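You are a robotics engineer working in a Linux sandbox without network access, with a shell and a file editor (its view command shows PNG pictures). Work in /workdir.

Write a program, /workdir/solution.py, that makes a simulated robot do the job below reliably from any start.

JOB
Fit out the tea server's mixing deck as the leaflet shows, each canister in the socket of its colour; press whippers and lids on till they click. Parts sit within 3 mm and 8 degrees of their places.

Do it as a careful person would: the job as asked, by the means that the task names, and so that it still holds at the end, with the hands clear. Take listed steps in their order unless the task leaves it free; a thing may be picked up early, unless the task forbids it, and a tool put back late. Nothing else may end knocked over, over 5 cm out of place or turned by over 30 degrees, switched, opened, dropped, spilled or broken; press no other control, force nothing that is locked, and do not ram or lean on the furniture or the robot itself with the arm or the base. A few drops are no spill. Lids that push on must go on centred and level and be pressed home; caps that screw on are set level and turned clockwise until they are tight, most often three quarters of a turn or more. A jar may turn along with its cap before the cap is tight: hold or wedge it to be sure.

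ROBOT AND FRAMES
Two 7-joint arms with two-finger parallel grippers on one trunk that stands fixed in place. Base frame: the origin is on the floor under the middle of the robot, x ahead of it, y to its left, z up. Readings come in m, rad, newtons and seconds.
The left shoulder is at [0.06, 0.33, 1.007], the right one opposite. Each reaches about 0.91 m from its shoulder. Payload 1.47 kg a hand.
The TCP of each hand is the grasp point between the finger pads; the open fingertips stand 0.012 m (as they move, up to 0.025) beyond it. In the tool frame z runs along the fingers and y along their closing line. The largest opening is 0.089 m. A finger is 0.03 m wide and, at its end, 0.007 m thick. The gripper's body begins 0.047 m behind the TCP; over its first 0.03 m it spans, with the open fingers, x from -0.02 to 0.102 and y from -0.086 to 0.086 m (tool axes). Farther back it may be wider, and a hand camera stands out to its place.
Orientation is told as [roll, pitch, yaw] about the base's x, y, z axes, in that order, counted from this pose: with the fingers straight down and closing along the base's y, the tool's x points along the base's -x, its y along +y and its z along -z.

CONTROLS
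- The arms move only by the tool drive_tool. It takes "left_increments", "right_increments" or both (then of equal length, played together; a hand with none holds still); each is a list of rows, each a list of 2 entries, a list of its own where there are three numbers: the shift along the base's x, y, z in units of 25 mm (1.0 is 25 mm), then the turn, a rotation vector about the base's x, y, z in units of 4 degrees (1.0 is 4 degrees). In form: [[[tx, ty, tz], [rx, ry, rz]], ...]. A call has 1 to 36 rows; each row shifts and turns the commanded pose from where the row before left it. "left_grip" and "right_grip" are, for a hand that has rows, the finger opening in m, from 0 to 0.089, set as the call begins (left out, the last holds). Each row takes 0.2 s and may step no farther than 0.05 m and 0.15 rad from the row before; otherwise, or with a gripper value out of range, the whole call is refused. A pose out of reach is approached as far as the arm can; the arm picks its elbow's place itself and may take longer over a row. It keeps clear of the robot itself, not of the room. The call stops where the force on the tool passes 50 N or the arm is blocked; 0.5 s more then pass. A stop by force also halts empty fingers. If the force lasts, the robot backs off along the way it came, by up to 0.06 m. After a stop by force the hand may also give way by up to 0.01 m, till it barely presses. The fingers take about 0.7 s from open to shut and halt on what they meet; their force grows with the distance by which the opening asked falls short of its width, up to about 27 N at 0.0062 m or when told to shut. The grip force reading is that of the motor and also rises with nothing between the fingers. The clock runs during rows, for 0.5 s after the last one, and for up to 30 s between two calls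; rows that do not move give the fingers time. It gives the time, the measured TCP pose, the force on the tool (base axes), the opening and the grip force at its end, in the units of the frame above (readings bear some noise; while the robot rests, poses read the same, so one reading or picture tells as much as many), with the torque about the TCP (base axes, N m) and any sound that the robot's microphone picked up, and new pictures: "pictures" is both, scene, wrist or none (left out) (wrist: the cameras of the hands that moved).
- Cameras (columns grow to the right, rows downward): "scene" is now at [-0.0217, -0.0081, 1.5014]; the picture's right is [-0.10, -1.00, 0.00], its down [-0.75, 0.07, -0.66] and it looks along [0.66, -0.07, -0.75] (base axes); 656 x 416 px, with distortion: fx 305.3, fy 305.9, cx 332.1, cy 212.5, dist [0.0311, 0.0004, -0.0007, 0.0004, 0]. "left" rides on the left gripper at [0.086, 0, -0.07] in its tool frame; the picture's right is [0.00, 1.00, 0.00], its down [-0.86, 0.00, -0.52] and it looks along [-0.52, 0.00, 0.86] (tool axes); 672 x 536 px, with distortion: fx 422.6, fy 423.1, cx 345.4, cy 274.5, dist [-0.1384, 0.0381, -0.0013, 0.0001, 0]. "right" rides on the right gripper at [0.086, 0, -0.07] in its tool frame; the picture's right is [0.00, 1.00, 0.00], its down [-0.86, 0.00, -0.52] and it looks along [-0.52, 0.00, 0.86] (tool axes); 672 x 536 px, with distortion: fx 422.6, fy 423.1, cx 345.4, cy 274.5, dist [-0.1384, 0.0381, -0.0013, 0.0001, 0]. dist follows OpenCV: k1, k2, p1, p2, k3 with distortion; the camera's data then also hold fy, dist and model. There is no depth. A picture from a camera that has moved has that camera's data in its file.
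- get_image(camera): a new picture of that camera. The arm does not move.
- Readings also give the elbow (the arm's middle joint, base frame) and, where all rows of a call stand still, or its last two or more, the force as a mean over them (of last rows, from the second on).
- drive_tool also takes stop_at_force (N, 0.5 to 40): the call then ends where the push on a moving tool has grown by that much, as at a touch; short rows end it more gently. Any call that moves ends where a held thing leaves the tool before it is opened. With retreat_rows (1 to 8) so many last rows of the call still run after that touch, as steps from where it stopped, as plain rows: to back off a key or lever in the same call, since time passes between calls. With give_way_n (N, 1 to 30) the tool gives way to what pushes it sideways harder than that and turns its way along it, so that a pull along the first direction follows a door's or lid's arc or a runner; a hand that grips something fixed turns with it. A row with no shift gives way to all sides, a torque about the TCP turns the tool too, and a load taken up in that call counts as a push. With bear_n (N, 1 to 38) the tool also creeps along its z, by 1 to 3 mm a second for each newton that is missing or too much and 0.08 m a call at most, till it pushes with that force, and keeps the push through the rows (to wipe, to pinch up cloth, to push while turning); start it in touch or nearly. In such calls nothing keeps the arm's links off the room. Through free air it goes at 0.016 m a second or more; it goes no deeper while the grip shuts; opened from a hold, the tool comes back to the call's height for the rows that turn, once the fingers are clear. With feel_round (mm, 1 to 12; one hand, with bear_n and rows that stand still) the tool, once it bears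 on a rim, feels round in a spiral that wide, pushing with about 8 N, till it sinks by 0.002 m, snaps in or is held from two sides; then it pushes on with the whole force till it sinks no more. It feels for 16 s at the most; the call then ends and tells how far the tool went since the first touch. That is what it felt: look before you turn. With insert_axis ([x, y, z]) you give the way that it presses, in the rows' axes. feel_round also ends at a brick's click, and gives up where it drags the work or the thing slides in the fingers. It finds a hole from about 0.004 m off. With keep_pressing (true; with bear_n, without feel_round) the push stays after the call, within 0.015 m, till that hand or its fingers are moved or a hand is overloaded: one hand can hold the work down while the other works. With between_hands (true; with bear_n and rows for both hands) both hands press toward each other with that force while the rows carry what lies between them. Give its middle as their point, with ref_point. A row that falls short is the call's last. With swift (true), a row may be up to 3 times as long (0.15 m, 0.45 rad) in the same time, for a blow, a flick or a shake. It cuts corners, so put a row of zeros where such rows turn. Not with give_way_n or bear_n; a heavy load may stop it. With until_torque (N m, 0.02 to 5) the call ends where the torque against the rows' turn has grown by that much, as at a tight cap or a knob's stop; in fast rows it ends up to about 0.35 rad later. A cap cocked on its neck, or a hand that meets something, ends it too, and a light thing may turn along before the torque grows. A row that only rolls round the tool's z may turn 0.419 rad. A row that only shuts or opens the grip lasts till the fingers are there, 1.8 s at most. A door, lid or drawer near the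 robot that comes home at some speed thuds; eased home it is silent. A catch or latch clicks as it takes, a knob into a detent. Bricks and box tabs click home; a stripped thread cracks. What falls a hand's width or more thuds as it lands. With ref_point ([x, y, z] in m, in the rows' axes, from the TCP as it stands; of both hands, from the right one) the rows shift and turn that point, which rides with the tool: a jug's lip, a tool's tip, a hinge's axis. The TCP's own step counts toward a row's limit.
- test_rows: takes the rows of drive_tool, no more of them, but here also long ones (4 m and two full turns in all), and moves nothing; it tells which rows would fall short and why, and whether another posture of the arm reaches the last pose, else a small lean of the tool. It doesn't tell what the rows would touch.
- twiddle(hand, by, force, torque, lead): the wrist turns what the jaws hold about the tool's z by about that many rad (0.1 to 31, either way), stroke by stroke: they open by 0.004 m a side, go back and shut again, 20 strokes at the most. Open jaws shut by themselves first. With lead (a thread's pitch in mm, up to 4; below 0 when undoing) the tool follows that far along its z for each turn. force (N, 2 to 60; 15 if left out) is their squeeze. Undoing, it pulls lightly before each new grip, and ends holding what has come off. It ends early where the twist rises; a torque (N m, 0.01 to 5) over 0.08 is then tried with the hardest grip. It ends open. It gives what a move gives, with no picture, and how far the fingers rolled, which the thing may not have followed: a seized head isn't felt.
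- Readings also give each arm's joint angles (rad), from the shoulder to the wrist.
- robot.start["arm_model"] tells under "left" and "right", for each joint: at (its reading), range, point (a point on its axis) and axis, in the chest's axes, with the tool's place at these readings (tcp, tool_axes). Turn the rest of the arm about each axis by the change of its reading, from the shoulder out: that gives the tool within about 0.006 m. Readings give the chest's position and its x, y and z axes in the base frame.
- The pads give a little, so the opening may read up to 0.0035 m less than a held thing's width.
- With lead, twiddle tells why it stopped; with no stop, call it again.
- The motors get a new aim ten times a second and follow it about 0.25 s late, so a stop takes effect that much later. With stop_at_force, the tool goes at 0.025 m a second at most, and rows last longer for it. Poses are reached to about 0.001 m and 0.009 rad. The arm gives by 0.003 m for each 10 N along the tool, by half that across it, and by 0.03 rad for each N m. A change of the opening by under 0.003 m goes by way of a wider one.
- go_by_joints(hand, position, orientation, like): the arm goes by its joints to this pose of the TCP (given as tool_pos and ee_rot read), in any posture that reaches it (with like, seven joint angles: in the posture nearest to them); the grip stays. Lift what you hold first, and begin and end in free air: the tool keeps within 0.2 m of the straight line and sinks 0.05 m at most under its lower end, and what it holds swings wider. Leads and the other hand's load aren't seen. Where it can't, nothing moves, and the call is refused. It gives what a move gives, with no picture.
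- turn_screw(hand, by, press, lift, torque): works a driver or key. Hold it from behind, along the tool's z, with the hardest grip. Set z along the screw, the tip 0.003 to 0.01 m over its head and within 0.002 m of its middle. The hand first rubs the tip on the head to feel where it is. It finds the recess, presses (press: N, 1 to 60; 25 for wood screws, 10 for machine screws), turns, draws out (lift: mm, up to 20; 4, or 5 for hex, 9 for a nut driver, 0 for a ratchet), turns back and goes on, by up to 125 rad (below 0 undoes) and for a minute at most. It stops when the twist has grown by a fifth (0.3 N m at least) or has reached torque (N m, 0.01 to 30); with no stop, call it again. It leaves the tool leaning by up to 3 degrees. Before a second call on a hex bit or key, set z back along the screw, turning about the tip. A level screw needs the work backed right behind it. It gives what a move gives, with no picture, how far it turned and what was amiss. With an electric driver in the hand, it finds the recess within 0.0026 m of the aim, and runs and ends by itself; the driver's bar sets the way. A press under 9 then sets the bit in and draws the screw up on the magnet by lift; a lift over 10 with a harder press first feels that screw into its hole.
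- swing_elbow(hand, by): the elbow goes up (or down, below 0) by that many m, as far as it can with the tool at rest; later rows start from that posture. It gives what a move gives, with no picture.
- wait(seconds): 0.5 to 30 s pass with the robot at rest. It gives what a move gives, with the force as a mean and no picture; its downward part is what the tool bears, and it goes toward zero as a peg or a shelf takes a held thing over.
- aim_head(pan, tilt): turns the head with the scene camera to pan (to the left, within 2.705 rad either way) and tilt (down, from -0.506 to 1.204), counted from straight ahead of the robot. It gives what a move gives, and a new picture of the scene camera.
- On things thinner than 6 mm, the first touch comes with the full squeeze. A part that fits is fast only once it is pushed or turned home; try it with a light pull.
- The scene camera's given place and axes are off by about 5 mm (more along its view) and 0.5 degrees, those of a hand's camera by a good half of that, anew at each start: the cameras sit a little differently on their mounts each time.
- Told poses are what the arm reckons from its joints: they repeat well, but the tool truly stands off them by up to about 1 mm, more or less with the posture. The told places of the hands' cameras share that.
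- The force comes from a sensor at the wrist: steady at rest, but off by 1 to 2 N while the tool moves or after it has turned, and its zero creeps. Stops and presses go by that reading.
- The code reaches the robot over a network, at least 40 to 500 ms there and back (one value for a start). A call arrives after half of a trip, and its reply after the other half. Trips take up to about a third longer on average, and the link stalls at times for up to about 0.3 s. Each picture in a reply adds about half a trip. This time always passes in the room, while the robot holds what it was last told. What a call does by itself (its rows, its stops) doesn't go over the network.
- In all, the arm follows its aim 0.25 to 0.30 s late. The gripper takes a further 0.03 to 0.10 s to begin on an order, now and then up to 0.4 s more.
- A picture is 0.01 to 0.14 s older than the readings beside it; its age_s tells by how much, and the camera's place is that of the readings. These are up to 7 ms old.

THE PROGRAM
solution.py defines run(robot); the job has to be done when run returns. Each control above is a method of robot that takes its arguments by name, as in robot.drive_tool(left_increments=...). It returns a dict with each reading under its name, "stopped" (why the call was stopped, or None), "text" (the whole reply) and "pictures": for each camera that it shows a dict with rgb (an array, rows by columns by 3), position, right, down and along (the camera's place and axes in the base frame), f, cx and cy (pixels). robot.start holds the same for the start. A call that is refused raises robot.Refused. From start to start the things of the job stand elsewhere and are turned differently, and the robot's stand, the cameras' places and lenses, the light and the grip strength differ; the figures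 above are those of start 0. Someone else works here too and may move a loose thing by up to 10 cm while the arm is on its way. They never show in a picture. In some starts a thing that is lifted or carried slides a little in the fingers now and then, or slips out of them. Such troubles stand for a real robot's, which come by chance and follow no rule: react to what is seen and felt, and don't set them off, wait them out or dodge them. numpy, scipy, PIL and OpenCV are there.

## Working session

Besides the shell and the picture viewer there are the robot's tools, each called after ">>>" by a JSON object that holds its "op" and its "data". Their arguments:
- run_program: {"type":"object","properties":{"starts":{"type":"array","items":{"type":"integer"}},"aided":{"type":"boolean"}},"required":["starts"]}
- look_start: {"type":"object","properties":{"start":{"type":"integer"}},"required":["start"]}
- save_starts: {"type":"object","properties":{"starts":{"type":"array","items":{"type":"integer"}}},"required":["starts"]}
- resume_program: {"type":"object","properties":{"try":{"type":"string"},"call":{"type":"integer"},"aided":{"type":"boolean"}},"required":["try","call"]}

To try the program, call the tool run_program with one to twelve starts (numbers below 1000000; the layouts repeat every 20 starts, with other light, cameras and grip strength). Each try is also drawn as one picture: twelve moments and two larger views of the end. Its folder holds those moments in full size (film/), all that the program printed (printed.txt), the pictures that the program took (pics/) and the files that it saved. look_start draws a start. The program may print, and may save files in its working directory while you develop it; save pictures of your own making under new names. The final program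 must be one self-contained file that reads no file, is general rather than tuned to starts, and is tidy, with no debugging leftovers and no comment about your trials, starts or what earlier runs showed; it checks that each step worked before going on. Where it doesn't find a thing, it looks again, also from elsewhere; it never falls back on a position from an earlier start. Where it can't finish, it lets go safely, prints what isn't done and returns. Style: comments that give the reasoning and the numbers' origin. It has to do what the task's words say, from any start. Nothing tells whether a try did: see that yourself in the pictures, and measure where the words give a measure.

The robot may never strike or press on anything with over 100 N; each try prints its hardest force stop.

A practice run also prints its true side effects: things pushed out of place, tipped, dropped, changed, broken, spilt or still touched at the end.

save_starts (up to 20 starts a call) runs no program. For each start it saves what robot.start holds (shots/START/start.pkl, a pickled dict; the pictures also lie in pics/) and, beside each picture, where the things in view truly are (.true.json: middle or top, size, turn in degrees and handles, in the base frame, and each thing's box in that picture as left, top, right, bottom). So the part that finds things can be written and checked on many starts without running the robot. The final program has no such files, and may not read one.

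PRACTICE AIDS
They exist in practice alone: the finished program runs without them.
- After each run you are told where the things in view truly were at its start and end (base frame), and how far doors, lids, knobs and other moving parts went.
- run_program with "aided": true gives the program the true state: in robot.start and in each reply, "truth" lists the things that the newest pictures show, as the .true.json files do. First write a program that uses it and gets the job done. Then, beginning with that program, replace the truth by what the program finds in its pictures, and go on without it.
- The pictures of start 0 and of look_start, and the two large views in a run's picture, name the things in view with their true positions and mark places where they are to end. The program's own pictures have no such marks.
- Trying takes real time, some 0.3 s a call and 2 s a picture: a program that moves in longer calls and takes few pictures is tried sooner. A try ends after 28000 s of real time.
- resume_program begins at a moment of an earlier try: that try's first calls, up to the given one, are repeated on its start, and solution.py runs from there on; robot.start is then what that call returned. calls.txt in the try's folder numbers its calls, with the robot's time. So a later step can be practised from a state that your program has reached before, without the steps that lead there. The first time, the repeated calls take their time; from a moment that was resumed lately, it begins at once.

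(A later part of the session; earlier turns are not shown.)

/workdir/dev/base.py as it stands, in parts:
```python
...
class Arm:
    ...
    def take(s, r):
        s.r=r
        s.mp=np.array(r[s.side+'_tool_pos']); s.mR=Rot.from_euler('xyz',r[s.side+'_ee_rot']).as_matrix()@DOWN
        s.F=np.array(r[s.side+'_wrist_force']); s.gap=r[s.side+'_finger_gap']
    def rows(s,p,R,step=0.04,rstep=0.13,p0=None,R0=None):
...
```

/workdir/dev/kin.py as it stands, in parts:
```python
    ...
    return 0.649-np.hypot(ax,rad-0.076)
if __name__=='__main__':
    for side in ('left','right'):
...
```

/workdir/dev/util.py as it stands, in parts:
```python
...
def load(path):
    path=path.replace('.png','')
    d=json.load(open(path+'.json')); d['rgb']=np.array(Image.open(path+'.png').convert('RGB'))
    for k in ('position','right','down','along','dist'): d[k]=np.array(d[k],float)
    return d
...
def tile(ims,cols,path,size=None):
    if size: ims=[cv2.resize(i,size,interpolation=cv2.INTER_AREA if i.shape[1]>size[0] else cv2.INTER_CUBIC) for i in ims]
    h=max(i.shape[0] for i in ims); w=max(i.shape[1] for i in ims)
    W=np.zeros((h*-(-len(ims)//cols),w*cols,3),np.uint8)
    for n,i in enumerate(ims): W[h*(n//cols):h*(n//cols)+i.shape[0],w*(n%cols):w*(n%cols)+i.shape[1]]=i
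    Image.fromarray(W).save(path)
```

>>> {"op": "run_program", "data": {"starts": [1,17], "aided": true}}

```text
start 1: the program ran to its end; ended at 95 s after 74 calls; force stops 0; side effects: none; picture: runs/006_start1/film.png
truly, at the start (base frame, m): mixing deck middle [0.691, -0.016, 0.77], turned -91.0 degrees; mixing bowl middle [0.566, -0.186, 0.767], turned -91.0 degrees; blue funnel middle [0.659, -0.188, 0.76], turned -91.0 degrees; green canister middle [0.594, 0.236, 0.791], turned -91.0 degrees; mixing bowl middle [0.565, -0.268, 0.767], turned -91.0 degrees; blue funnel middle [0.658, -0.27, 0.76], turned -91.0 degrees; brown canister middle [0.596, 0.318, 0.791], turned -91.0 degrees; mixing bowl middle [0.564, -0.35, 0.767], turned -91.0 degrees; blue funnel middle [0.657, -0.352, 0.76], turned -91.0 degrees; red canister middle [0.593, 0.154, 0.791], turned -91.0 degrees; yellow whipper middle [0.73, -0.189, 0.769], turned -91.0 degrees; canister lid middle [0.728, 0.151, 0.758], turned -91.0 degrees; yellow whipper middle [0.729, -0.271, 0.769], turned -91.0 degrees; canister lid middle [0.73, 0.233, 0.758], turned -91.0 degrees; yellow whipper middle [0.728, -0.353, 0.769], turned -91.0 degrees; canister lid middle [0.731, 0.315, 0.758], turned -91.0 degrees
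truly, at the end (base frame, m): mixing deck middle [0.691, -0.016, 0.77], turned -91.0 degrees; mixing bowl middle [0.566, -0.186, 0.767], turned -91.0 degrees; blue funnel middle [0.659, -0.188, 0.76], turned -91.0 degrees; green canister middle [0.594, 0.236, 0.791], turned -91.0 degrees; mixing bowl middle [0.565, -0.268, 0.767], turned -91.0 degrees; blue funnel middle [0.658, -0.27, 0.76], turned -91.0 degrees; brown canister middle [0.596, 0.318, 0.791], turned -91.0 degrees; mixing bowl middle [0.564, -0.35, 0.767], turned -91.0 degrees; blue funnel middle [0.657, -0.352, 0.76], turned -91.0 degrees; red canister middle [0.593, 0.154, 0.791], turned -91.0 degrees; yellow whipper middle [0.731, -0.188, 0.769], turned -91.0 degrees; canister lid middle [0.728, 0.151, 0.758], turned -91.0 degrees; yellow whipper middle [0.729, -0.271, 0.769], turned -91.0 degrees; canister lid middle [0.73, 0.233, 0.758], turned -91.0 degrees; yellow whipper middle [0.728, -0.353, 0.769], turned -91.0 degrees; canister lid middle [0.731, 0.315, 0.758], turned -91.0 degrees
0.0887 stop  snd None
left t 54.9 aim [0.736 0.234 0.87 ] err mm [ 1.  -0.5  0.8] rot [ 0.    0.19 -0.11] F [-0.1  0.4 -0.3] gap 0.0887 stop  snd None
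left t 56.7 aim [0.756 0.234 0.87 ] err mm [1.4 0.  1. ] rot [-0.14  0.05 -0.11] F [-0.4  0.4  0.2] gap 0.0887 stop  snd None
left t 59.1 aim [0.676 0.044 0.9  ] err mm [1. 0. 1.] rot [ 0.11 -0.01  0.03] F [-0.1  0.2  0. ] gap 0.0887 stop  snd None
left t 60.7 aim [ 0.656 -0.016  0.88 ] err mm [ 0.8 -0.2  0.9] rot [-0.11  0.12 -0.15] F [-0.1  0.1  0.3] gap 0.0887 stop  snd None
left t 62.5 aim [ 0.656 -0.006  0.9  ] err mm [1.6 0.1 0.7] rot [ 0.07 -0.11 -0.18] F [-0.6  0.3  0.1] gap 0.0887 stop  snd None
left t 65.0 aim [0.656 0.014 0.92 ] err mm [1.5 0.1 1.2] rot [ 0.07 -0.15  0.21] F [0.1 0.4 0.2] gap 0.0887 stop  snd None
left t 68.0 aim [0.45 0.35 1.03] err mm [ 1.  -1.1  1.5] rot [-0.17 -0.29 -0.  ] F [-0.4  0.2  0.1] gap 0.0887 stop  snd None
right t 70.5 aim [ 0.73  -0.189  0.9  ] err mm [-0.7  1.1  1.2] rot [0.11 0.   0.23] F [ 0.  -0.1 -0.2] gap 0.0399 stop  snd None
right t 72.7 aim [ 0.73  -0.189  0.799] err mm [-1.   0.6  1.3] rot [-0.    0.11  0.11] F [ 0.1 -0.3 -0.2] gap 0.0399 stop  snd None
right t 74.8 aim [ 0.73  -0.189  0.799] err mm [-1.1  0.7  1.4] rot [-0.    0.11  0.11] F [ 0.1 -0.2 -0.1] gap 0.0133 stop  snd None
GRIP 0.0133
right t 77.2 aim [ 0.73  -0.189  0.9  ] err mm [-0.6  0.8  0.8] rot [-0.    0.11  0.11] F [-0.1 -0.2 -0.1] gap 0.0133 stop  snd None
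right t 79.1 aim [ 0.62 -0.05  1.02] err mm [-1.   0.8  1.5] rot [-0.    0.11  0.11] F [-0.1 -0.3 -0.3] gap 0.0133 stop  snd None
left t 82.3 aim [ 0.5677 -0.0309  1.0173] err mm [ 1.9 -0.9  0.8] rot [ 0.07  0.2  -0.11] F [-0.9  0.9  1.2] gap 0.0887 stop  snd None
left t 84.7 aim [ 0.5571 -0.0271  0.9833] err mm [ 2.1 -0.2  0.9] rot [-0.08 -0.2  -0.23] F [-0.9  0.8  1.3] gap 0.0887 stop  snd None
left t 88.2 aim [0.45 0.35 1.03] err mm [ 2.1 -0.8  1.2] rot [-0.23 -0.11 -0.23] F [0.1 0.2 0.1] gap 0.0887 stop  snd None
right t 90.0 aim [ 0.73  -0.189  0.9  ] err mm [-0.3  0.6  2. ] rot [0.   0.   0.11] F [-0.2 -0.3  0.4] gap 0.0128 stop  snd None
right t 91.9 aim [ 0.73  -0.189  0.799] err mm [-0.1 -0.1  1.3] rot [-0.    0.11  0.11] F [-0.6  0.2  2.7] gap 0.0128 stop  snd None
right t 93.6 aim [ 0.73  -0.189  0.799] err mm [-0.1  0.   1.4] rot [-0.    0.11  0.11] F [-0.1 -0.1  0. ] gap 0.0396 stop  snd None
right t 94.9 aim [ 0.73  -0.189  0.9  ] err mm [-1.1  1.4  0.8] rot [0.11 0.11 0.11] F [ 0.1 -0.4 -0.4] gap 0.0396 stop  snd None

start 17: the program ran to its end; ended at 110 s after 74 calls; force stops 0; side effects: none; picture: runs/006_start17/film.png
truly, at the start (base frame, m): mixing deck middle [0.695, -0.03, 0.77], turned -90.0 degrees; mixing bowl middle [0.574, -0.202, 0.767], turned -90.0 degrees; blue funnel middle [0.667, -0.202, 0.76], turned -90.0 degrees; green canister middle [0.594, 0.22, 0.791], turned -90.0 degrees; mixing bowl middle [0.574, -0.284, 0.767], turned -90.0 degrees; blue funnel middle [0.667, -0.284, 0.76], turned -90.0 degrees; brown canister middle [0.594, 0.302, 0.791], turned -90.0 degrees; mixing bowl middle [0.574, -0.366, 0.767], turned -90.0 degrees; blue funnel middle [0.667, -0.366, 0.76], turned -90.0 degrees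; red canister middle [0.594, 0.138, 0.791], turned -90.0 degrees; yellow whipper middle [0.738, -0.202, 0.769], turned -90.0 degrees; canister lid middle [0.73, 0.138, 0.758], turned -90.0 degrees; yellow whipper middle [0.738, -0.284, 0.769], turned -90.0 degrees; canister lid middle [0.73, 0.22, 0.758], turned -90.0 degrees; yellow whipper middle [0.738, -0.366, 0.769], turned -90.0 degrees; canister lid middle [0.73, 0.302, 0.758], turned -90.0 degrees
truly, at the end (base frame, m): mixing deck middle [0.695, -0.03, 0.77], turned -90.0 degrees; mixing bowl middle [0.574, -0.202, 0.767], turned -90.0 degrees; blue funnel middle [0.667, -0.202, 0.76], turned -90.0 degrees; green canister middle [0.594, 0.22, 0.791], turned -90.0 degrees; mixing bowl middle [0.574, -0.284, 0.767], turned -90.0 degrees; blue funnel middle [0.667, -0.284, 0.76], turned -90.0 degrees; brown canister middle [0.594, 0.302, 0.791], turned -90.0 degrees; blue funnel middle [0.667, -0.366, 0.76], turned -90.0 degrees; red canister middle [0.594, 0.138, 0.791], turned -90.0 degrees; yellow whipper middle [0.739, -0.202, 0.769], turned -90.0 degrees; canister lid middle [0.73, 0.138, 0.758], turned -90.0 degrees; yellow whipper middle [0.738, -0.284, 0.769], turned -90.0 degrees; canister lid middle [0.73, 0.22, 0.758], turned -90.0 degrees; yellow whipper middle [0.738, -0.366, 0.769], turned -90.0 degrees; canister lid middle [0.73, 0.302, 0.758], turned -90.0 degrees; beige work board middle [0.695, -0.03, 0.745], turned -90.0 degrees
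rr mm [ 0.2 -0.4  1.8] rot [ 0.32  0.   -0.05] F [-0.2  0.  -0.1] gap 0.089 stop  snd None
left t 73.2 aim [ 0.66 -0.02  0.9 ] err mm [ 0.7 -0.1  1.4] rot [-0.25 -0.02 -0.27] F [-0.2 -0.2 -0.3] gap 0.089 stop  snd None
left t 76.0 aim [0.66 0.   0.92] err mm [1.  0.2 1.8] rot [-0.15  0.06 -0.06] F [-0.3  0.1 -0.3] gap 0.089 stop  snd None
left t 79.4 aim [0.45 0.35 1.03] err mm [ 0.  -0.2  1.7] rot [-0.17 -0.11 -0.11] F [ 0.  -0.1 -0.2] gap 0.089 stop  snd None
right t 82.7 aim [ 0.738 -0.202  0.9  ] err mm [-0.4  1.4  0.6] rot [ 0.11 -0.11 -0.11] F [ 0.2 -0.1  0. ] gap 0.0397 stop  snd None
right t 85.9 aim [ 0.738 -0.202  0.799] err mm [-0.6  0.7  1.3] rot [ 0.11 -0.17 -0.11] F [ 0.2  0.2 -0.1] gap 0.0397 stop  snd None
right t 88.2 aim [ 0.738 -0.202  0.799] err mm [-0.5  0.8  1. ] rot [ 0.11 -0.17 -0.11] F [ 0.2 -0.2  0. ] gap 0.0128 stop  snd None
GRIP 0.0128
right t 90.7 aim [ 0.738 -0.202  0.9  ] err mm [-0.5  0.8  0.8] rot [ 0.11 -0.11 -0.11] F [ 0.  -0.1 -0.2] gap 0.0128 stop  snd None
SHORT ['right hand out of reach, approached as far as the arm can: row 6 (row 6: joint 7 at its end (1 is at the shoulder); short by 0.032 m and 0.0 rad)', "right joints allow a turn about the tool's z of: [0.0, -6.109]"]
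right t 93.0 aim [ 0.62 -0.05  1.02] err mm [ 15.6 -19.7 -16.5] rot [ 0.   -0.23  0.29] F [0.2 0.2 0. ] gap 0.0128 stop  snd None
SHORT ['left hand out of reach, approached as far as the arm can: row 10 (row 10: the arm would meet the other arm; short by 0.009 m and 0.017 rad)', "left joints allow a turn about the tool's z of: [1.571, -1.047]"]
left t 96.0 aim [ 0.5677 -0.0309  1.0173] err mm [-2.1  8.3  1.1] rot [0.34 1.14 0.42] F [0.  0.2 0. ] gap 0.089 stop  snd None
left t 98.9 aim [ 0.5571 -0.0271  0.9833] err mm [-0.2 -0.2  0.3] rot [-0.01 -0.01 -0.11] F [-0.1  0.2 -0.2] gap 0.089 stop  snd None
left t 102.6 aim [0.45 0.35 1.03] err mm [ 0.7 -0.4  0.7] rot [-0.11  0.    0.  ] F [ 0.1  0.1 -0.2] gap 0.089 stop  snd None
right t 104.5 aim [ 0.738 -0.202  0.9  ] err mm [ 0.4 -0.9 -0.3] rot [-0.11 -0.06 -0.12] F [ 0.1 -0.1 -0.1] gap 0.0128 stop  snd None
right t 106.5 aim [ 0.738 -0.202  0.799] err mm [ 0.1 -0.5  0.5] rot [ 0.   -0.06 -0.11] F [ 0.7 -0.1  0.7] gap 0.0128 stop  snd None
right t 108.4 aim [ 0.738 -0.202  0.799] err mm [ 0.  -0.4  0.6] rot [-0.11 -0.06 -0.12] F [ 0.1  0.2 -0.1] gap 0.0397 stop  snd None
right t 109.8 aim [ 0.738 -0.202  0.9  ] err mm [-0.1 -0.4  0.2] rot [-0.23  0.11 -0.06] F [0.2 0.1 0. ] gap 0.0397 stop  snd None
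```

```bash
cd /workdir; ls runs/006_start1 | tr '\n' ' '; cd dev; python3 -c "
from util import *
import pickle,glob
from scipy.spatial.transform import Rotation as Rot
D=np.diag([-1.,1,-1])
d=pickle.load(open('../runs/006_start1/data.pkl','rb'))
for v in d['views'][::2]:
    c=v['pic'];h=v['side'];r=v['r2'] if h+'_tool_pos' in v['r2'] else v['r']
    R=Rot.from_euler('xyz',r[h+'_ee_rot']).as_matrix()@D
    print(v['tag'],h,R.T@(c['position']-r[h+'_tool_pos']),R.T@c['along'],R.T@c['right'],np.array(v['r'][h+'_tool_pos'])-r[h+'_tool_pos'],c['age_s'])
print(v['r2'].keys())
fs=sorted(glob.glob('../runs/006_start1/pics/*.png'))[-4:];print(fs)
ims=[load(f)['rgb'][::-1,::-1] for f in fs]
tile([ims[1][0:330,130:542],ims[2][160:360,212:462],ims[3][160:360,212:462]],3,'../pics/a.png',(660,528))
"
```

```text
calls.txt data.pkl film film.png pics printed.txt solution.py bowls right [ 0.087   0.0007 -0.0689] [-0.5187 -0.0009  0.855 ] [0.0011 1.     0.0018] [0. 0. 0.] 0.015
bowls right [ 0.0871  0.0007 -0.0696] [-0.5163 -0.0002  0.8564] [0.0002 1.     0.0005] [0. 0. 0.] 0.042
whippers right [ 0.0872  0.0008 -0.0689] [-0.5166 -0.0022  0.8564] [-0.0016  1.      0.0016] [0. 0. 0.] 0.032
deck right [ 0.0871  0.0003 -0.0688] [-0.5183 -0.0012  0.8553] [-0.      1.      0.0014] [0. 0. 0.] 0.02
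deck right [ 0.0876  0.001  -0.0696] [-0.5168 -0.0021  0.8561] [-0.0005  1.      0.0023] [0. 0. 0.] 0.018
deck right [ 0.0868  0.0009 -0.069 ] [-0.5175 -0.0015  0.8556] [-0.0003  1.      0.0015] [0. 0. 0.] 0.037
deck right [ 0.087   0.0007 -0.0694] [-0.5179 -0.0003  0.8554] [0.0002 1.     0.0004] [0. 0. 0.] 0.028
fingers right [ 0.0871  0.0004 -0.0686] [-0.5181 -0.002   0.8553] [-0.0005  1.      0.0022] [0. 0. 0.] 0.041
fingers right [ 0.0868  0.0008 -0.0687] [-0.5183 -0.0018  0.8552] [-0.0003  1.      0.002 ] [0. 0. 0.] 0.02
fingers right [ 0.0868  0.0008 -0.0687] [-0.5184 -0.0018  0.8552] [-0.0003  1.      0.002 ] [0. 0. 0.] 0.018
cans left [ 0.0867  0.0001 -0.0702] [-0.517  -0.0012  0.8561] [-0.0007  1.      0.001 ] [0. 0. 0.] 0.029
cans left [ 0.0867 -0.0007 -0.0699] [-0.5185 -0.001   0.8551] [-0.0009  1.      0.0007] [0. 0. 0.] 0.019
lids left [ 0.0871  0.0001 -0.0699] [-0.5171 -0.0008  0.8559] [-0.0008  1.      0.0005] [0. 0. 0.] 0.025
deck left [ 0.0869 -0.0003 -0.07  ] [-0.5183 -0.0005  0.8552] [0.0005 1.     0.0008] [0. 0. 0.] 0.043
deck left [ 0.0871 -0.     -0.0703] [-0.517  -0.0007  0.8559] [-0.0009  1.      0.0003] [0. 0. 0.] 0.032
dict_keys(['stopped', 'text', 'taken', 'truth'])
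['../runs/006_start1/pics/076_right.png', '../runs/006_start1/pics/078_right.png', '../runs/006_start1/pics/081_left.png', '../runs/006_start1/pics/083_left.png']
```

View /workdir/pics/a.png

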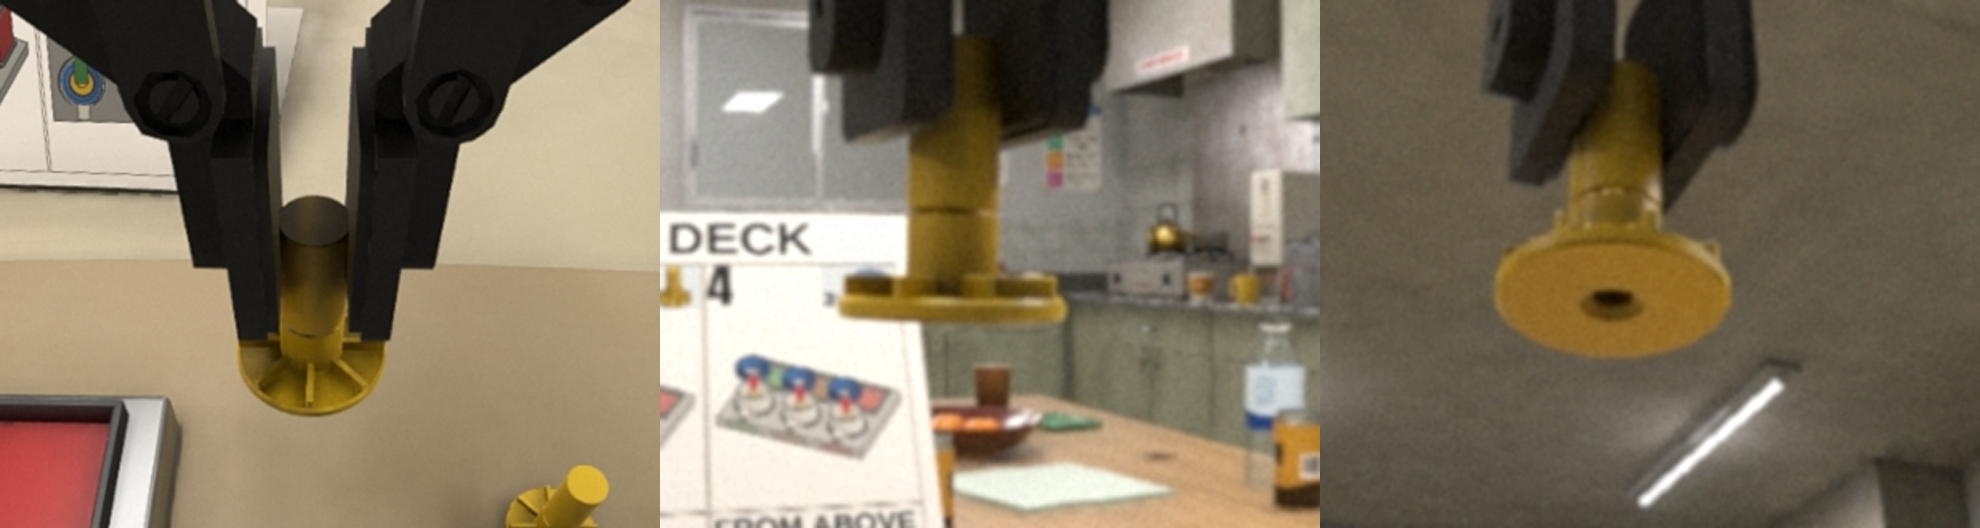

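```bash
cd /workdir/dev; cat > p1_geometry.py <<'E'
import numpy as np
import cv2
from scipy.optimize import least_squares
from scipy.spatial.transform import Rotation

MM = 0.001
X, Y, Z = np.eye(3)


# ---------------------------------------------------------------- poses (4 x 4 matrices)

def shift(x=0.0, y=0.0, z=0.0):
    pose = np.eye(4)
    pose[:3, 3] = x, y, z
    return pose


def turn(axis, degrees):
    pose = np.eye(4)
    pose[:3, :3] = Rotation.from_rotvec(np.radians(degrees) * np.asarray(axis, float)).as_matrix()
    return pose


def inverse(pose):
    back = np.eye(4)
    back[:3, :3] = pose[:3, :3].T
    back[:3, 3] = -pose[:3, :3].T @ pose[:3, 3]
    return back


def apply(pose, points):
    return np.asarray(points) @ pose[:3, :3].T + pose[:3, 3]


def nudged(pose, twist):
    """The pose shifted by twist[:3] and turned about its own origin by twist[3:], in the outer axes."""
    moved = pose.copy()
    moved[:3, :3] = Rotation.from_rotvec(twist[3:]).as_matrix() @ pose[:3, :3]
    moved[:3, 3] += twist[:3]
    return moved


def twist_to(pose, goal):
    """The twist that nudges pose to goal."""
    return np.r_[goal[:3, 3] - pose[:3, 3], Rotation.from_matrix(goal[:3, :3] @ pose[:3, :3].T).as_rotvec()]


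def yaw_of(pose):
    return np.degrees(np.arctan2(pose[1, 0], pose[0, 0]))


def lean_of(pose):
    return np.degrees(np.arccos(np.clip(pose[2, 2], -1, 1)))


def wrapped(degrees, period=360.0):
    return (degrees + period / 2) % period - period / 2


def unit(vectors):
    return vectors / np.maximum(np.linalg.norm(vectors, axis=-1, keepdims=True), 1e-12)


# ---------------------------------------------------------------- shapes

class Solid:
    """A box, or an upright cylinder that fills it, between two corners (mm), with a hollow if given."""

    def __init__(self, low, high, is_round=False, hollow=None):
        low, high = np.minimum(low, high) * MM, np.maximum(low, high) * MM
        self.middle, self.half = (low + high) / 2, (high - low) / 2
        self.is_round, self.hollow = is_round, hollow

    def crossing(self, eye, rays, grow):
        """Where each ray, eye + t * ray, enters and leaves the solid (hollow ignored) grown by grow."""
        start, half = eye - self.middle, self.half + grow
        rays = np.where(np.abs(rays) < 1e-9, 1e-9, rays)
        near, far = (-np.sign(rays) * half - start) / rays, (np.sign(rays) * half - start) / rays
        if not self.is_round:
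            return near.max(1), far.min(1)
        a = rays[:, 0] ** 2 + rays[:, 1] ** 2
        b = rays[:, :2] @ start[:2]
        square = b * b - a * (start[:2] @ start[:2] - half[0] ** 2)
        root = np.sqrt(np.maximum(square, 0))
        leave = np.where(square > 0, np.minimum((root - b) / a, far[:, 2]), -np.inf)
        return np.maximum((-root - b) / a, near[:, 2]), leave

    def first_hit(self, eye, rays, grow):
        enter, leave = self.crossing(eye, rays, grow)
        enter = np.maximum(enter, 0)
        if self.hollow:
            into, out = self.hollow.crossing(eye, rays, -grow)
            enter = np.where((into <= enter) & (enter < out), out, enter)
        return np.where(enter < leave, enter, np.inf)

    def distance(self, points):
        """Signed distance of points from the solid."""
        away = np.abs(points - self.middle)
        if self.is_round:
            away = np.c_[np.hypot(away[:, 0], away[:, 1]) - self.half[0], away[:, 2] - self.half[2]]
        else:
            away = away - self.half
        outside = np.linalg.norm(np.maximum(away, 0), axis=1) + np.minimum(away.max(1), 0)
        return np.maximum(outside, -self.hollow.distance(points)) if self.hollow else outside


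def cylinder(radius, z0, z1, x=0.0, y=0.0, hollow=None):
    return Solid([x - radius, y - radius, z0], [x + radius, y + radius, z1], True, hollow)


class Shape:
    """Solids, which hide things and are kept clear of, and sample points on the edges that a picture shows.

    Each sample has a place, the edge's direction, the normals of the two faces that meet there and the
    radius that the edge is rounded with. All arguments are in mm.
    """

    def __init__(self, *solids, spacing=2.0):
        self.solids, self.spacing = list(solids), spacing
        self.edges = np.zeros((0, 13))
        self.walls = np.zeros((0, 4))

    def _add(self, points, along, face1, face2, rounding):
        parts = np.broadcast_arrays(points, along, face1, face2)
        axis = (parts[0] - rounding * (parts[2] + parts[3])) * MM
        self.edges = np.r_[self.edges, np.c_[axis, parts[1], parts[2], parts[3], np.full(len(axis), rounding * MM)]]

    def line(self, start, end, face1, face2, rounding=0.0):
        start, end = np.array(start, float), np.array(end, float)
        length = np.linalg.norm(end - start)
        count = max(1, int(length / self.spacing - 0.3))
        spared = min(0.3, (rounding + 0.5) / length)         # corners blur, so they are left out
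        steps = spared + (1 - 2 * spared) * (np.arange(count) + 0.5) / count
        self._add(start + steps[:, None] * (end - start), (end - start) / length, face1, face2, rounding)

    def rim(self, corners, z, side, level, rounding=0.0, closed=True):
        """Edges round an anticlockwise polygon. Its wall faces out (side 1) or in (-1), its flat up (level 1) or down."""
        corners = np.c_[corners, np.full(len(corners), z)]
        for start, end in list(zip(corners, np.roll(corners, -1, 0)))[:None if closed else -1]:
            self.line(start, end, side * unit(np.cross(end - start, Z)), level * Z, rounding)

    def block(self, x0, x1, y0, y1, z0, z1, rounding=0.0, levels=(1, -1)):
        corners = oblong(x0, x1, y0, y1)
        for level in levels:
            self.rim(corners, z1 if level > 0 else z0, 1, level, rounding)
        for (x, y), (sx, sy) in zip(corners, oblong(-1, 1, -1, 1)):
            self.line([x, y, z0], [x, y, z1], sx * X, sy * Y, rounding)

    def circle(self, radius, z, side, level, rounding=0.0, count=48):
        angles = (np.arange(count) + 0.5) * 2 * np.pi / count
        out = np.c_[np.cos(angles), np.sin(angles), np.zeros(count)]
        self._add(radius * out + z * Z, np.cross(Z, out), side * out, level * Z, rounding)

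    def wall(self, radius, z0, z1, x=0.0, y=0.0, count=6):
        """The side of an upright cylinder, whose outline depends on where it is seen from."""
        heights = z0 + (z1 - z0) * (np.arange(count) + 0.5) / count
        self.walls = np.r_[self.walls, np.c_[np.tile([x, y], (count, 1)), heights, np.full(count, radius)] * MM]

    def outline(self, eye):
        """Points, directions and outward normals of the edges that face eye, and which of them are silhouette."""
        axis, along, face1, face2 = (self.edges[:, k:k + 3] for k in (0, 3, 6, 9))
        rounding, to_eye = self.edges[:, 12:], unit(eye - self.edges[:, :3])
        seen1, seen2 = (face1 * to_eye).sum(1) > 0, (face2 * to_eye).sum(1) > 0
        out = unit(np.cross(along, to_eye))
        out *= np.where((out * (face1 + face2)).sum(1, keepdims=True) < 0, -1, 1)
        silhouette = seen1 != seen2
        keep = silhouette | (seen1 & seen2 & (rounding[:, 0] < 0.8 * MM))    # a well rounded crease has no sharp place
        points = axis + rounding * np.where(silhouette[:, None], out, unit(face1 + face2))
        found = [(points[keep], along[keep], out[keep], silhouette[keep])]
        flat = np.c_[eye[:2] - self.walls[:, :2], np.zeros(len(self.walls))]
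        sine = np.minimum(self.walls[:, 3:] / np.linalg.norm(flat, axis=1, keepdims=True), 1)
        keep = sine[:, 0] < 0.9
        for side in (1, -1):
            out = (sine * unit(flat) + side * np.sqrt(1 - sine ** 2) * np.cross(Z, unit(flat)))[keep]
            found.append((self.walls[keep, :3] + self.walls[keep, 3:] * out, np.tile(Z, (len(out), 1)), out,
                          np.ones(len(out), bool)))
        return [np.concatenate(column) for column in zip(*found)]

    def first_hit(self, pose, eye, rays, grow=0.0):
        eye, rays = apply(inverse(pose), eye), rays @ pose[:3, :3]
        return np.min([solid.first_hit(eye, rays, grow) for solid in self.solids], axis=0)

    def distance(self, pose, points):
        points = apply(inverse(pose), points)
        return np.min([solid.distance(points) for solid in self.solids], axis=0)


def oblong(x0, x1, y0, y1):
    return np.array([[x0, y0], [x1, y0], [x1, y1], [x0, y1]], float)
E
cat > p3_view.py <<'E'


# ---------------------------------------------------------------- pictures

class View:
    """One picture, with the camera's pose (x right, y down, z along) and the things that block its sight."""

    def __init__(self, picture, pose, blockers=()):
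        self.rgb = picture["rgb"]
        self.pose, self.eye, self.blockers = pose, pose[:3, 3], list(blockers)
        self.lens = np.array([[picture["f"], 0, picture["cx"]], [0, picture["fy"], picture["cy"]], [0, 0, 1]])
        self.distortion = np.array(picture["dist"], float)
        # The root evens out contrast between lit and shaded parts.
        self.tone = cv2.GaussianBlur(np.sqrt(self.rgb.astype(np.float32) + 4) * 16, (0, 0), 0.7)

    def project(self, points):
        local = (points - self.eye) @ self.pose[:3, :3]
        depth = np.maximum(local[..., 2], 1e-3)
        x, y = np.clip(local[..., 0] / depth, -1.6, 1.6), np.clip(local[..., 1] / depth, -1.6, 1.6)
        k1, k2, p1, p2, k3 = self.distortion
        r2 = x * x + y * y
        gain = 1 + r2 * (k1 + r2 * (k2 + r2 * k3))
        x, y = x * gain + 2 * p1 * x * y + p2 * (r2 + 2 * x * x), y * gain + p1 * (r2 + 2 * y * y) + 2 * p2 * x * y
        return np.stack([self.lens[0, 0] * x + self.lens[0, 2], self.lens[1, 1] * y + self.lens[1, 2]], -1)

    def rays(self, pixels):
        flat = cv2.undistortPoints(np.asarray(pixels, float).reshape(-1, 1, 2), self.lens, self.distortion)[:, 0]
        return unit(np.c_[flat, np.ones(len(flat))] @ self.pose[:3, :3].T)

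    def on_level(self, pixels, z):
        rays = self.rays(pixels)
        return self.eye + rays * (z - self.eye[2]) / np.minimum(rays[:, 2:], -1e-3)

    def inside(self, pixels, margin=4):
        height, width = self.rgb.shape[:2]
        return ((pixels > margin) & (pixels < np.array([width, height]) - 1 - margin)).all(-1)

    @staticmethod
    def sample(image, pixels):
        """The image, interpolated at pixels of any shape (..., 2)."""
        grid = pixels.reshape(len(pixels), -1, 2).astype(np.float32)
        values = cv2.remap(image, grid[..., 0], grid[..., 1], cv2.INTER_LINEAR, borderMode=cv2.BORDER_REPLICATE)
        return values.reshape(pixels.shape[:-1] + image.shape[2:])

    def in_sight(self, points, others=()):
        """Which points lie in the picture with no blocker and none of the others (shape, pose) before them."""
        free = self.inside(self.project(points))
        for shape, pose in self.blockers + list(others):
            free &= shape.first_hit(pose, self.eye, points - self.eye, 0.4 * MM) > 0.985
        return free

    def edges_of(self, shape, pose, others=()):
        """Points, outward normals (both in the shape's axes) and silhouette flags of the edges in sight."""
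        points, along, out, silhouette = shape.outline(apply(inverse(pose), self.eye))
        placed = apply(pose, points)
        free = self.in_sight(placed, others) & (shape.first_hit(pose, self.eye, placed - self.eye, -0.3 * MM) > 1)
        return points[free], along[free], out[free], silhouette[free]

    def across(self, pose, points, along, out):
        """Pixels of edge points, and unit vectors across the edge there, pointing outward."""
        pixels = self.project(apply(pose, points))
        normals = unit((self.project(apply(pose, points + 1e-4 * along)) - pixels)[..., ::-1] * [1, -1])
        outward = self.project(apply(pose, points + 1e-4 * out)) - pixels
        return pixels, normals * np.where((normals * outward).sum(-1, keepdims=True) < 0, -1, 1)

    def nearest_edge(self, pixels, normals, reach):
        """Offset (px along the normal) and strength of the clearest colour step near each pixel."""
        steps = np.arange(-reach - 1, reach + 1.01, 0.5)
        side = normals[:, ::-1] * [1, -1]
        grid = (pixels[:, None, None] + steps[None, :, None, None] * normals[:, None, None]
                + np.array([-1.5, 0, 1.5])[None, None, :, None] * side[:, None, None])
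        profile = self.sample(self.tone, grid).mean(2)
        slope = np.linalg.norm(profile[:, 2:] - profile[:, :-2], axis=2)
        before, middle, after = slope[:, :-2], slope[:, 1:-1], slope[:, 2:]
        steps = steps[2:-2]
        merit = np.where((middle >= before) & (middle > after), middle / (middle + 25), 0)
        best = (merit * np.exp(-0.5 * (steps / (0.75 * reach)) ** 2)).argmax(1)
        rows = np.arange(len(best))
        before, middle, after = before[rows, best], middle[rows, best], after[rows, best]
        offset = steps[best] + 0.25 * np.clip((after - before) / np.maximum(2 * middle - before - after, 1e-6), -1, 1)
        return offset, np.where(merit[rows, best] > 0, middle, 0)


EDGE_STRENGTH = 5.0     # tone step per px that stands clear of the cameras' grain


def refine(view, shape, pose, spread, others=(), reaches=(6, 4, 3, 2, 2), axes=np.eye(3), anchor=None):
    """Pull a pose onto the picture's edges.

    spread holds how far the pose may plausibly lie from anchor (three shifts, three turns, along axes).
    Returns the pose and the share of its edge points in sight that then lie on an edge, with their number.
    """
    anchor = pose if anchor is None else anchor
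    both = np.kron(np.eye(2), axes)
    stiffness = both @ np.diag(np.asarray(spread, float) ** -2) @ both.T
    for reach in reaches:
        points, along, out, silhouette = view.edges_of(shape, pose, others)
        if len(points) < 12:
            return pose, 0.0, len(points)
        pixels, normals = view.across(pose, points, along, out)
        offset, strength = view.nearest_edge(pixels, normals, reach)
        trust = np.clip(strength / EDGE_STRENGTH - 0.6, 0, 1) * np.where(silhouette, 1, 0.5)
        slopes = np.stack([((view.project(apply(nudged(pose, step), points)) - pixels) * normals).sum(1) / 1e-5
                           for step in np.eye(6) * 1e-5], 1)
        twist = np.zeros(6)
        for _ in range(5):
            # Neighbouring samples err together, so each counts as a reading good to 1 px only.
            weight = trust / (1 + ((offset - slopes @ twist) / (0.3 * reach)) ** 2) ** 2
            twist = np.linalg.solve(slopes.T @ (slopes * weight[:, None]) + stiffness,
                                    slopes.T @ (weight * offset) + stiffness @ twist_to(pose, anchor))
        pose = nudged(pose, twist)
    on_edge = (np.abs(offset - slopes @ twist) < 1.0) & (strength > 0.6 * EDGE_STRENGTH)
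    return pose, on_edge.mean(), len(points)


def told_camera(picture):
    pose = shift(*picture["position"])
    pose[:3, :3] = Rotation.from_matrix(np.c_[picture["right"], picture["down"], picture["along"]]).as_matrix()
    return pose
E
cat > shapes_fit.py <<'E'
G=dict(hd=18.,rd=1.5,sx=38.,so_x=32.5,so_y=27.5,si_x=30.,si_y=25.,hs=28.,hf=18.5,rx=-37.,ro=30.6,ri=28.,hr=26.,lane=75.,
 b_ri=24.,b_f=3.,b_h=3.5,b_sw=8.,b_sh=14.,b_sr=2.,b_r=27.,b_H=34.,b_sx=-45.,
 f_r=27.,f_H=20.,f_ri=23.,f_rb=18.,f_z=6.,f_lip=23.,
 w_r=16.,w_t=2.,w_s=6.5,w_H=39.,
 c_x=29.,c_y=24.,c_H=82.,c_w=3.,c_f=72.,c_cw=8.,c_c0=58.,c_c1=72.,c_cx=-80.,c_r=2.5,
 l_x=29.,l_y=24.,l_H=16.,l_z=6.,l_r=1.,l_px=25.,l_py=20.)
def deck(g):
    s=Shape(Solid([-85,-120,0],[85,120,g['hd']]),spacing=3.5)
    s.rim(oblong(-85,85,-120,120),g['hd'],1,1,g['rd'])
    for y in (-g['lane'],0,g['lane']):
        o=(g['sx']-g['so_x'],g['sx']+g['so_x'],y-g['so_y'],y+g['so_y']); i=(g['sx']-g['si_x'],g['sx']+g['si_x'],y-g['si_y'],y+g['si_y'])
        s.solids.append(Solid([o[0],o[2],g['hd']],[o[1],o[3],g['hs']],hollow=Solid([i[0],i[2],g['hf']],[i[1],i[3],50])))
        s.block(*o,g['hd'],g['hs']); s.rim(oblong(*i),g['hs'],-1,1); s.rim(oblong(*i),g['hf'],-1,-1)
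        s.solids.append(cylinder(g['ro']-.6,g['hd'],g['hr'],g['rx'],y,cylinder(g['ri'],0,50,g['rx'],y)))
        a=np.radians(np.arange(-7,8)*22.5); c=np.c_[np.cos(a),np.sin(a)]
        for r,side in ((g['ro'],1),(g['ri'],-1)):
            s.rim(c*r+[g['rx'],y],g['hr'],side,1,closed=False); s.rim(c*r+[g['rx'],y],g['hd'],side,-1,closed=False)
    return s
def bowl(g):
    s=Shape(cylinder(g['b_r'],0,g['b_H'],hollow=cylinder(g['b_ri'],g['b_f'],50)),Solid([g['b_sx']+.7,-g['b_sw']+.7,0],[-25,g['b_sw']-.7,g['b_sh']-.7]))
    s.circle(g['b_r'],g['b_H'],1,1); s.circle(g['b_ri'],g['b_H'],-1,1); s.circle(g['b_r'],0,1,-1); s.wall(g['b_r'],0,g['b_H'])
    s.circle(g['b_h'],g['b_f'],-1,1,count=12); s.block(g['b_sx'],-23,-g['b_sw'],g['b_sw'],0,g['b_sh'],g['b_sr'])
    return s
def funnel(g):
    s=Shape(cylinder(g['f_r'],g['f_z'],g['f_H'],hollow=cylinder(g['f_ri'],-5,50)),cylinder(g['f_lip'],0,g['f_z'],hollow=cylinder(g['f_rb']+2,-5,50)))
    s.circle(g['f_r'],g['f_H'],1,1); s.circle(g['f_ri'],g['f_H'],-1,1); s.circle(g['f_r'],g['f_z'],1,-1); s.wall(g['f_r'],g['f_z'],g['f_H'],count=4)
    s.circle(g['f_rb'],0,-1,-1); s.circle(g['f_lip'],0,1,-1)
    return s
def whipper(g):
    s=Shape(cylinder(g['w_r'],0,g['w_t']),cylinder(g['w_s'],0,g['w_H']))
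    s.circle(g['w_r'],0,1,-1); s.circle(g['w_r'],g['w_t'],1,1); s.circle(g['w_s'],g['w_H'],1,1,count=24); s.wall(g['w_s'],6,g['w_H'],count=12)
    return s
def canister(g):
    x,y,w=g['c_x'],g['c_y'],g['c_w']
    s=Shape(Solid([-x,-y,0],[x,y,g['c_H']],hollow=Solid([w-x,w-y,g['c_f']],[x-w,y-w,100])),Solid([g['c_cx']+.8,-g['c_cw']+.8,g['c_c0']+.8],[-x,g['c_cw']-.8,g['c_c1']-.8]),spacing=3)
    s.block(-x,x,-y,y,0,g['c_H']); i=oblong(w-x,x-w,w-y,y-w); s.rim(i,g['c_H'],-1,1); s.rim(i,g['c_f'],-1,-1)
    s.block(g['c_cx'],-x+4,-g['c_cw'],g['c_cw'],g['c_c0'],g['c_c1'],g['c_r'])
    return s
def lid(g):
    x,y=g['l_x'],g['l_y']
    s=Shape(Solid([-x+.3,-y+.3,g['l_z']+.3],[x-.3,y-.3,g['l_H']-.3]),Solid([-g['l_px'],-g['l_py'],0],[g['l_px'],g['l_py'],g['l_z']]))
    s.block(-x,x,-y,y,g['l_z'],g['l_H'],g['l_r']); s.block(-g['l_px'],g['l_px'],-g['l_py'],g['l_py'],0,g['l_z'],levels=(-1,))
    return s
E
cat > t1.py <<'E'
from util import *
import pickle
for f in ('p1_geometry','p3_view','shapes_fit'): exec(open(f+'.py').read())
D=np.diag([-1.,1,-1])
def toolpose(r,h):
    T=shift(*r[h+'_tool_pos']); T[:3,:3]=Rotation.from_euler('xyz',r[h+'_ee_rot']).as_matrix()@D; return T
def fingers(gap):
    g=gap*500; tip=25-(55-np.sqrt(55**2-(g-9)**2))
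    return Shape(*[Solid([-16,s*(g-.5),tip-70],[16,s*(g+9),tip+1]) for s in (1,-1)],*[Solid([-12,s*g,tip-70],[12,s*(g+15),tip-12]) for s in (1,-1)],*[Solid([-16,s*g,tip-80],[16,s*(g+32),tip-30]) for s in (1,-1)])
def draw(view,items,scale=2):
    im=cv2.resize(view.rgb,None,fx=scale,fy=scale,interpolation=cv2.INTER_CUBIC)
    for k,(sh,T) in enumerate(items):
        P,A,O,S=view.edges_of(sh,T,[it for j,it in enumerate(items) if j!=k])
        if not len(P): continue
        for p,s in zip(view.project(apply(T,P)),S): cv2.circle(im,tuple(np.round((p+.5)*scale-.5).astype(int)),1,(255,0,255) if s else (0,255,255),-1)
    return im
if __name__=='__main__':
    d=pickle.load(open('../runs/006_start17/data.pkl','rb'))
    ims=[]
    for v in d['views']:
        if v['tag']!='deck': continue
        V=View(v['pic'],told_camera(v['pic']),[(fingers(v['r'][v['side']+'_finger_gap']),toolpose(v['r'],v['side']))])
        T,q,n=refine(V,deck(G),shift(.695,-.03,.75),[.01,.01,.01,.02,.02,.02],reaches=(12,8,6,4,3,2,2))
        print(v['side'],twist_to(shift(.695,-.03,.75),T)*1e3,q,n); ims.append(draw(V,[(deck(G),T)])[::-1,::-1])
    tile([ims[1][150:900]],1,'../pics/a.png')
E
python3 t1.py
```

```text
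right [-1.7896 -0.8715  0.9495 13.1177 16.2255 14.0442] 0.38204833141542005 869
right [-1.3298 -0.0592 -1.9366 -6.5811  8.9062 -0.9388] 0.376425855513308 789
right [-3.6814  0.3631  0.448   2.5129 13.1199 10.6017] 0.39637599093997733 883
right [-3.0056  0.111   0.0211 -0.9893 12.3378  4.884 ] 0.38024971623155507 881
right [ 0.3522  0.129  -0.5961  4.3355 12.9399  6.7937] 0.4158878504672897 856
right [-1.9442 -1.5015  0.2677  4.62   20.7046  9.8369] 0.38413098236775817 794
right [-1.4561  0.1061  0.4698  4.2726 18.9062  8.3648] 0.4066820276497696 868
left [ -0.244    3.0094   4.3217   5.9855 -18.2676  14.4712] 0.5746714456391876 837
left [ -0.4578   0.8553   2.9671   9.9173 -30.4279   6.0694] 0.5241844769403825 889
left [-0.9471  2.2073  6.2045  8.2709 -0.74    1.8915] 0.7373853211009175 872
left [  1.2414   1.4778   1.5055   1.7474 -47.6575   1.2614] 0.5428226779252111 829
```

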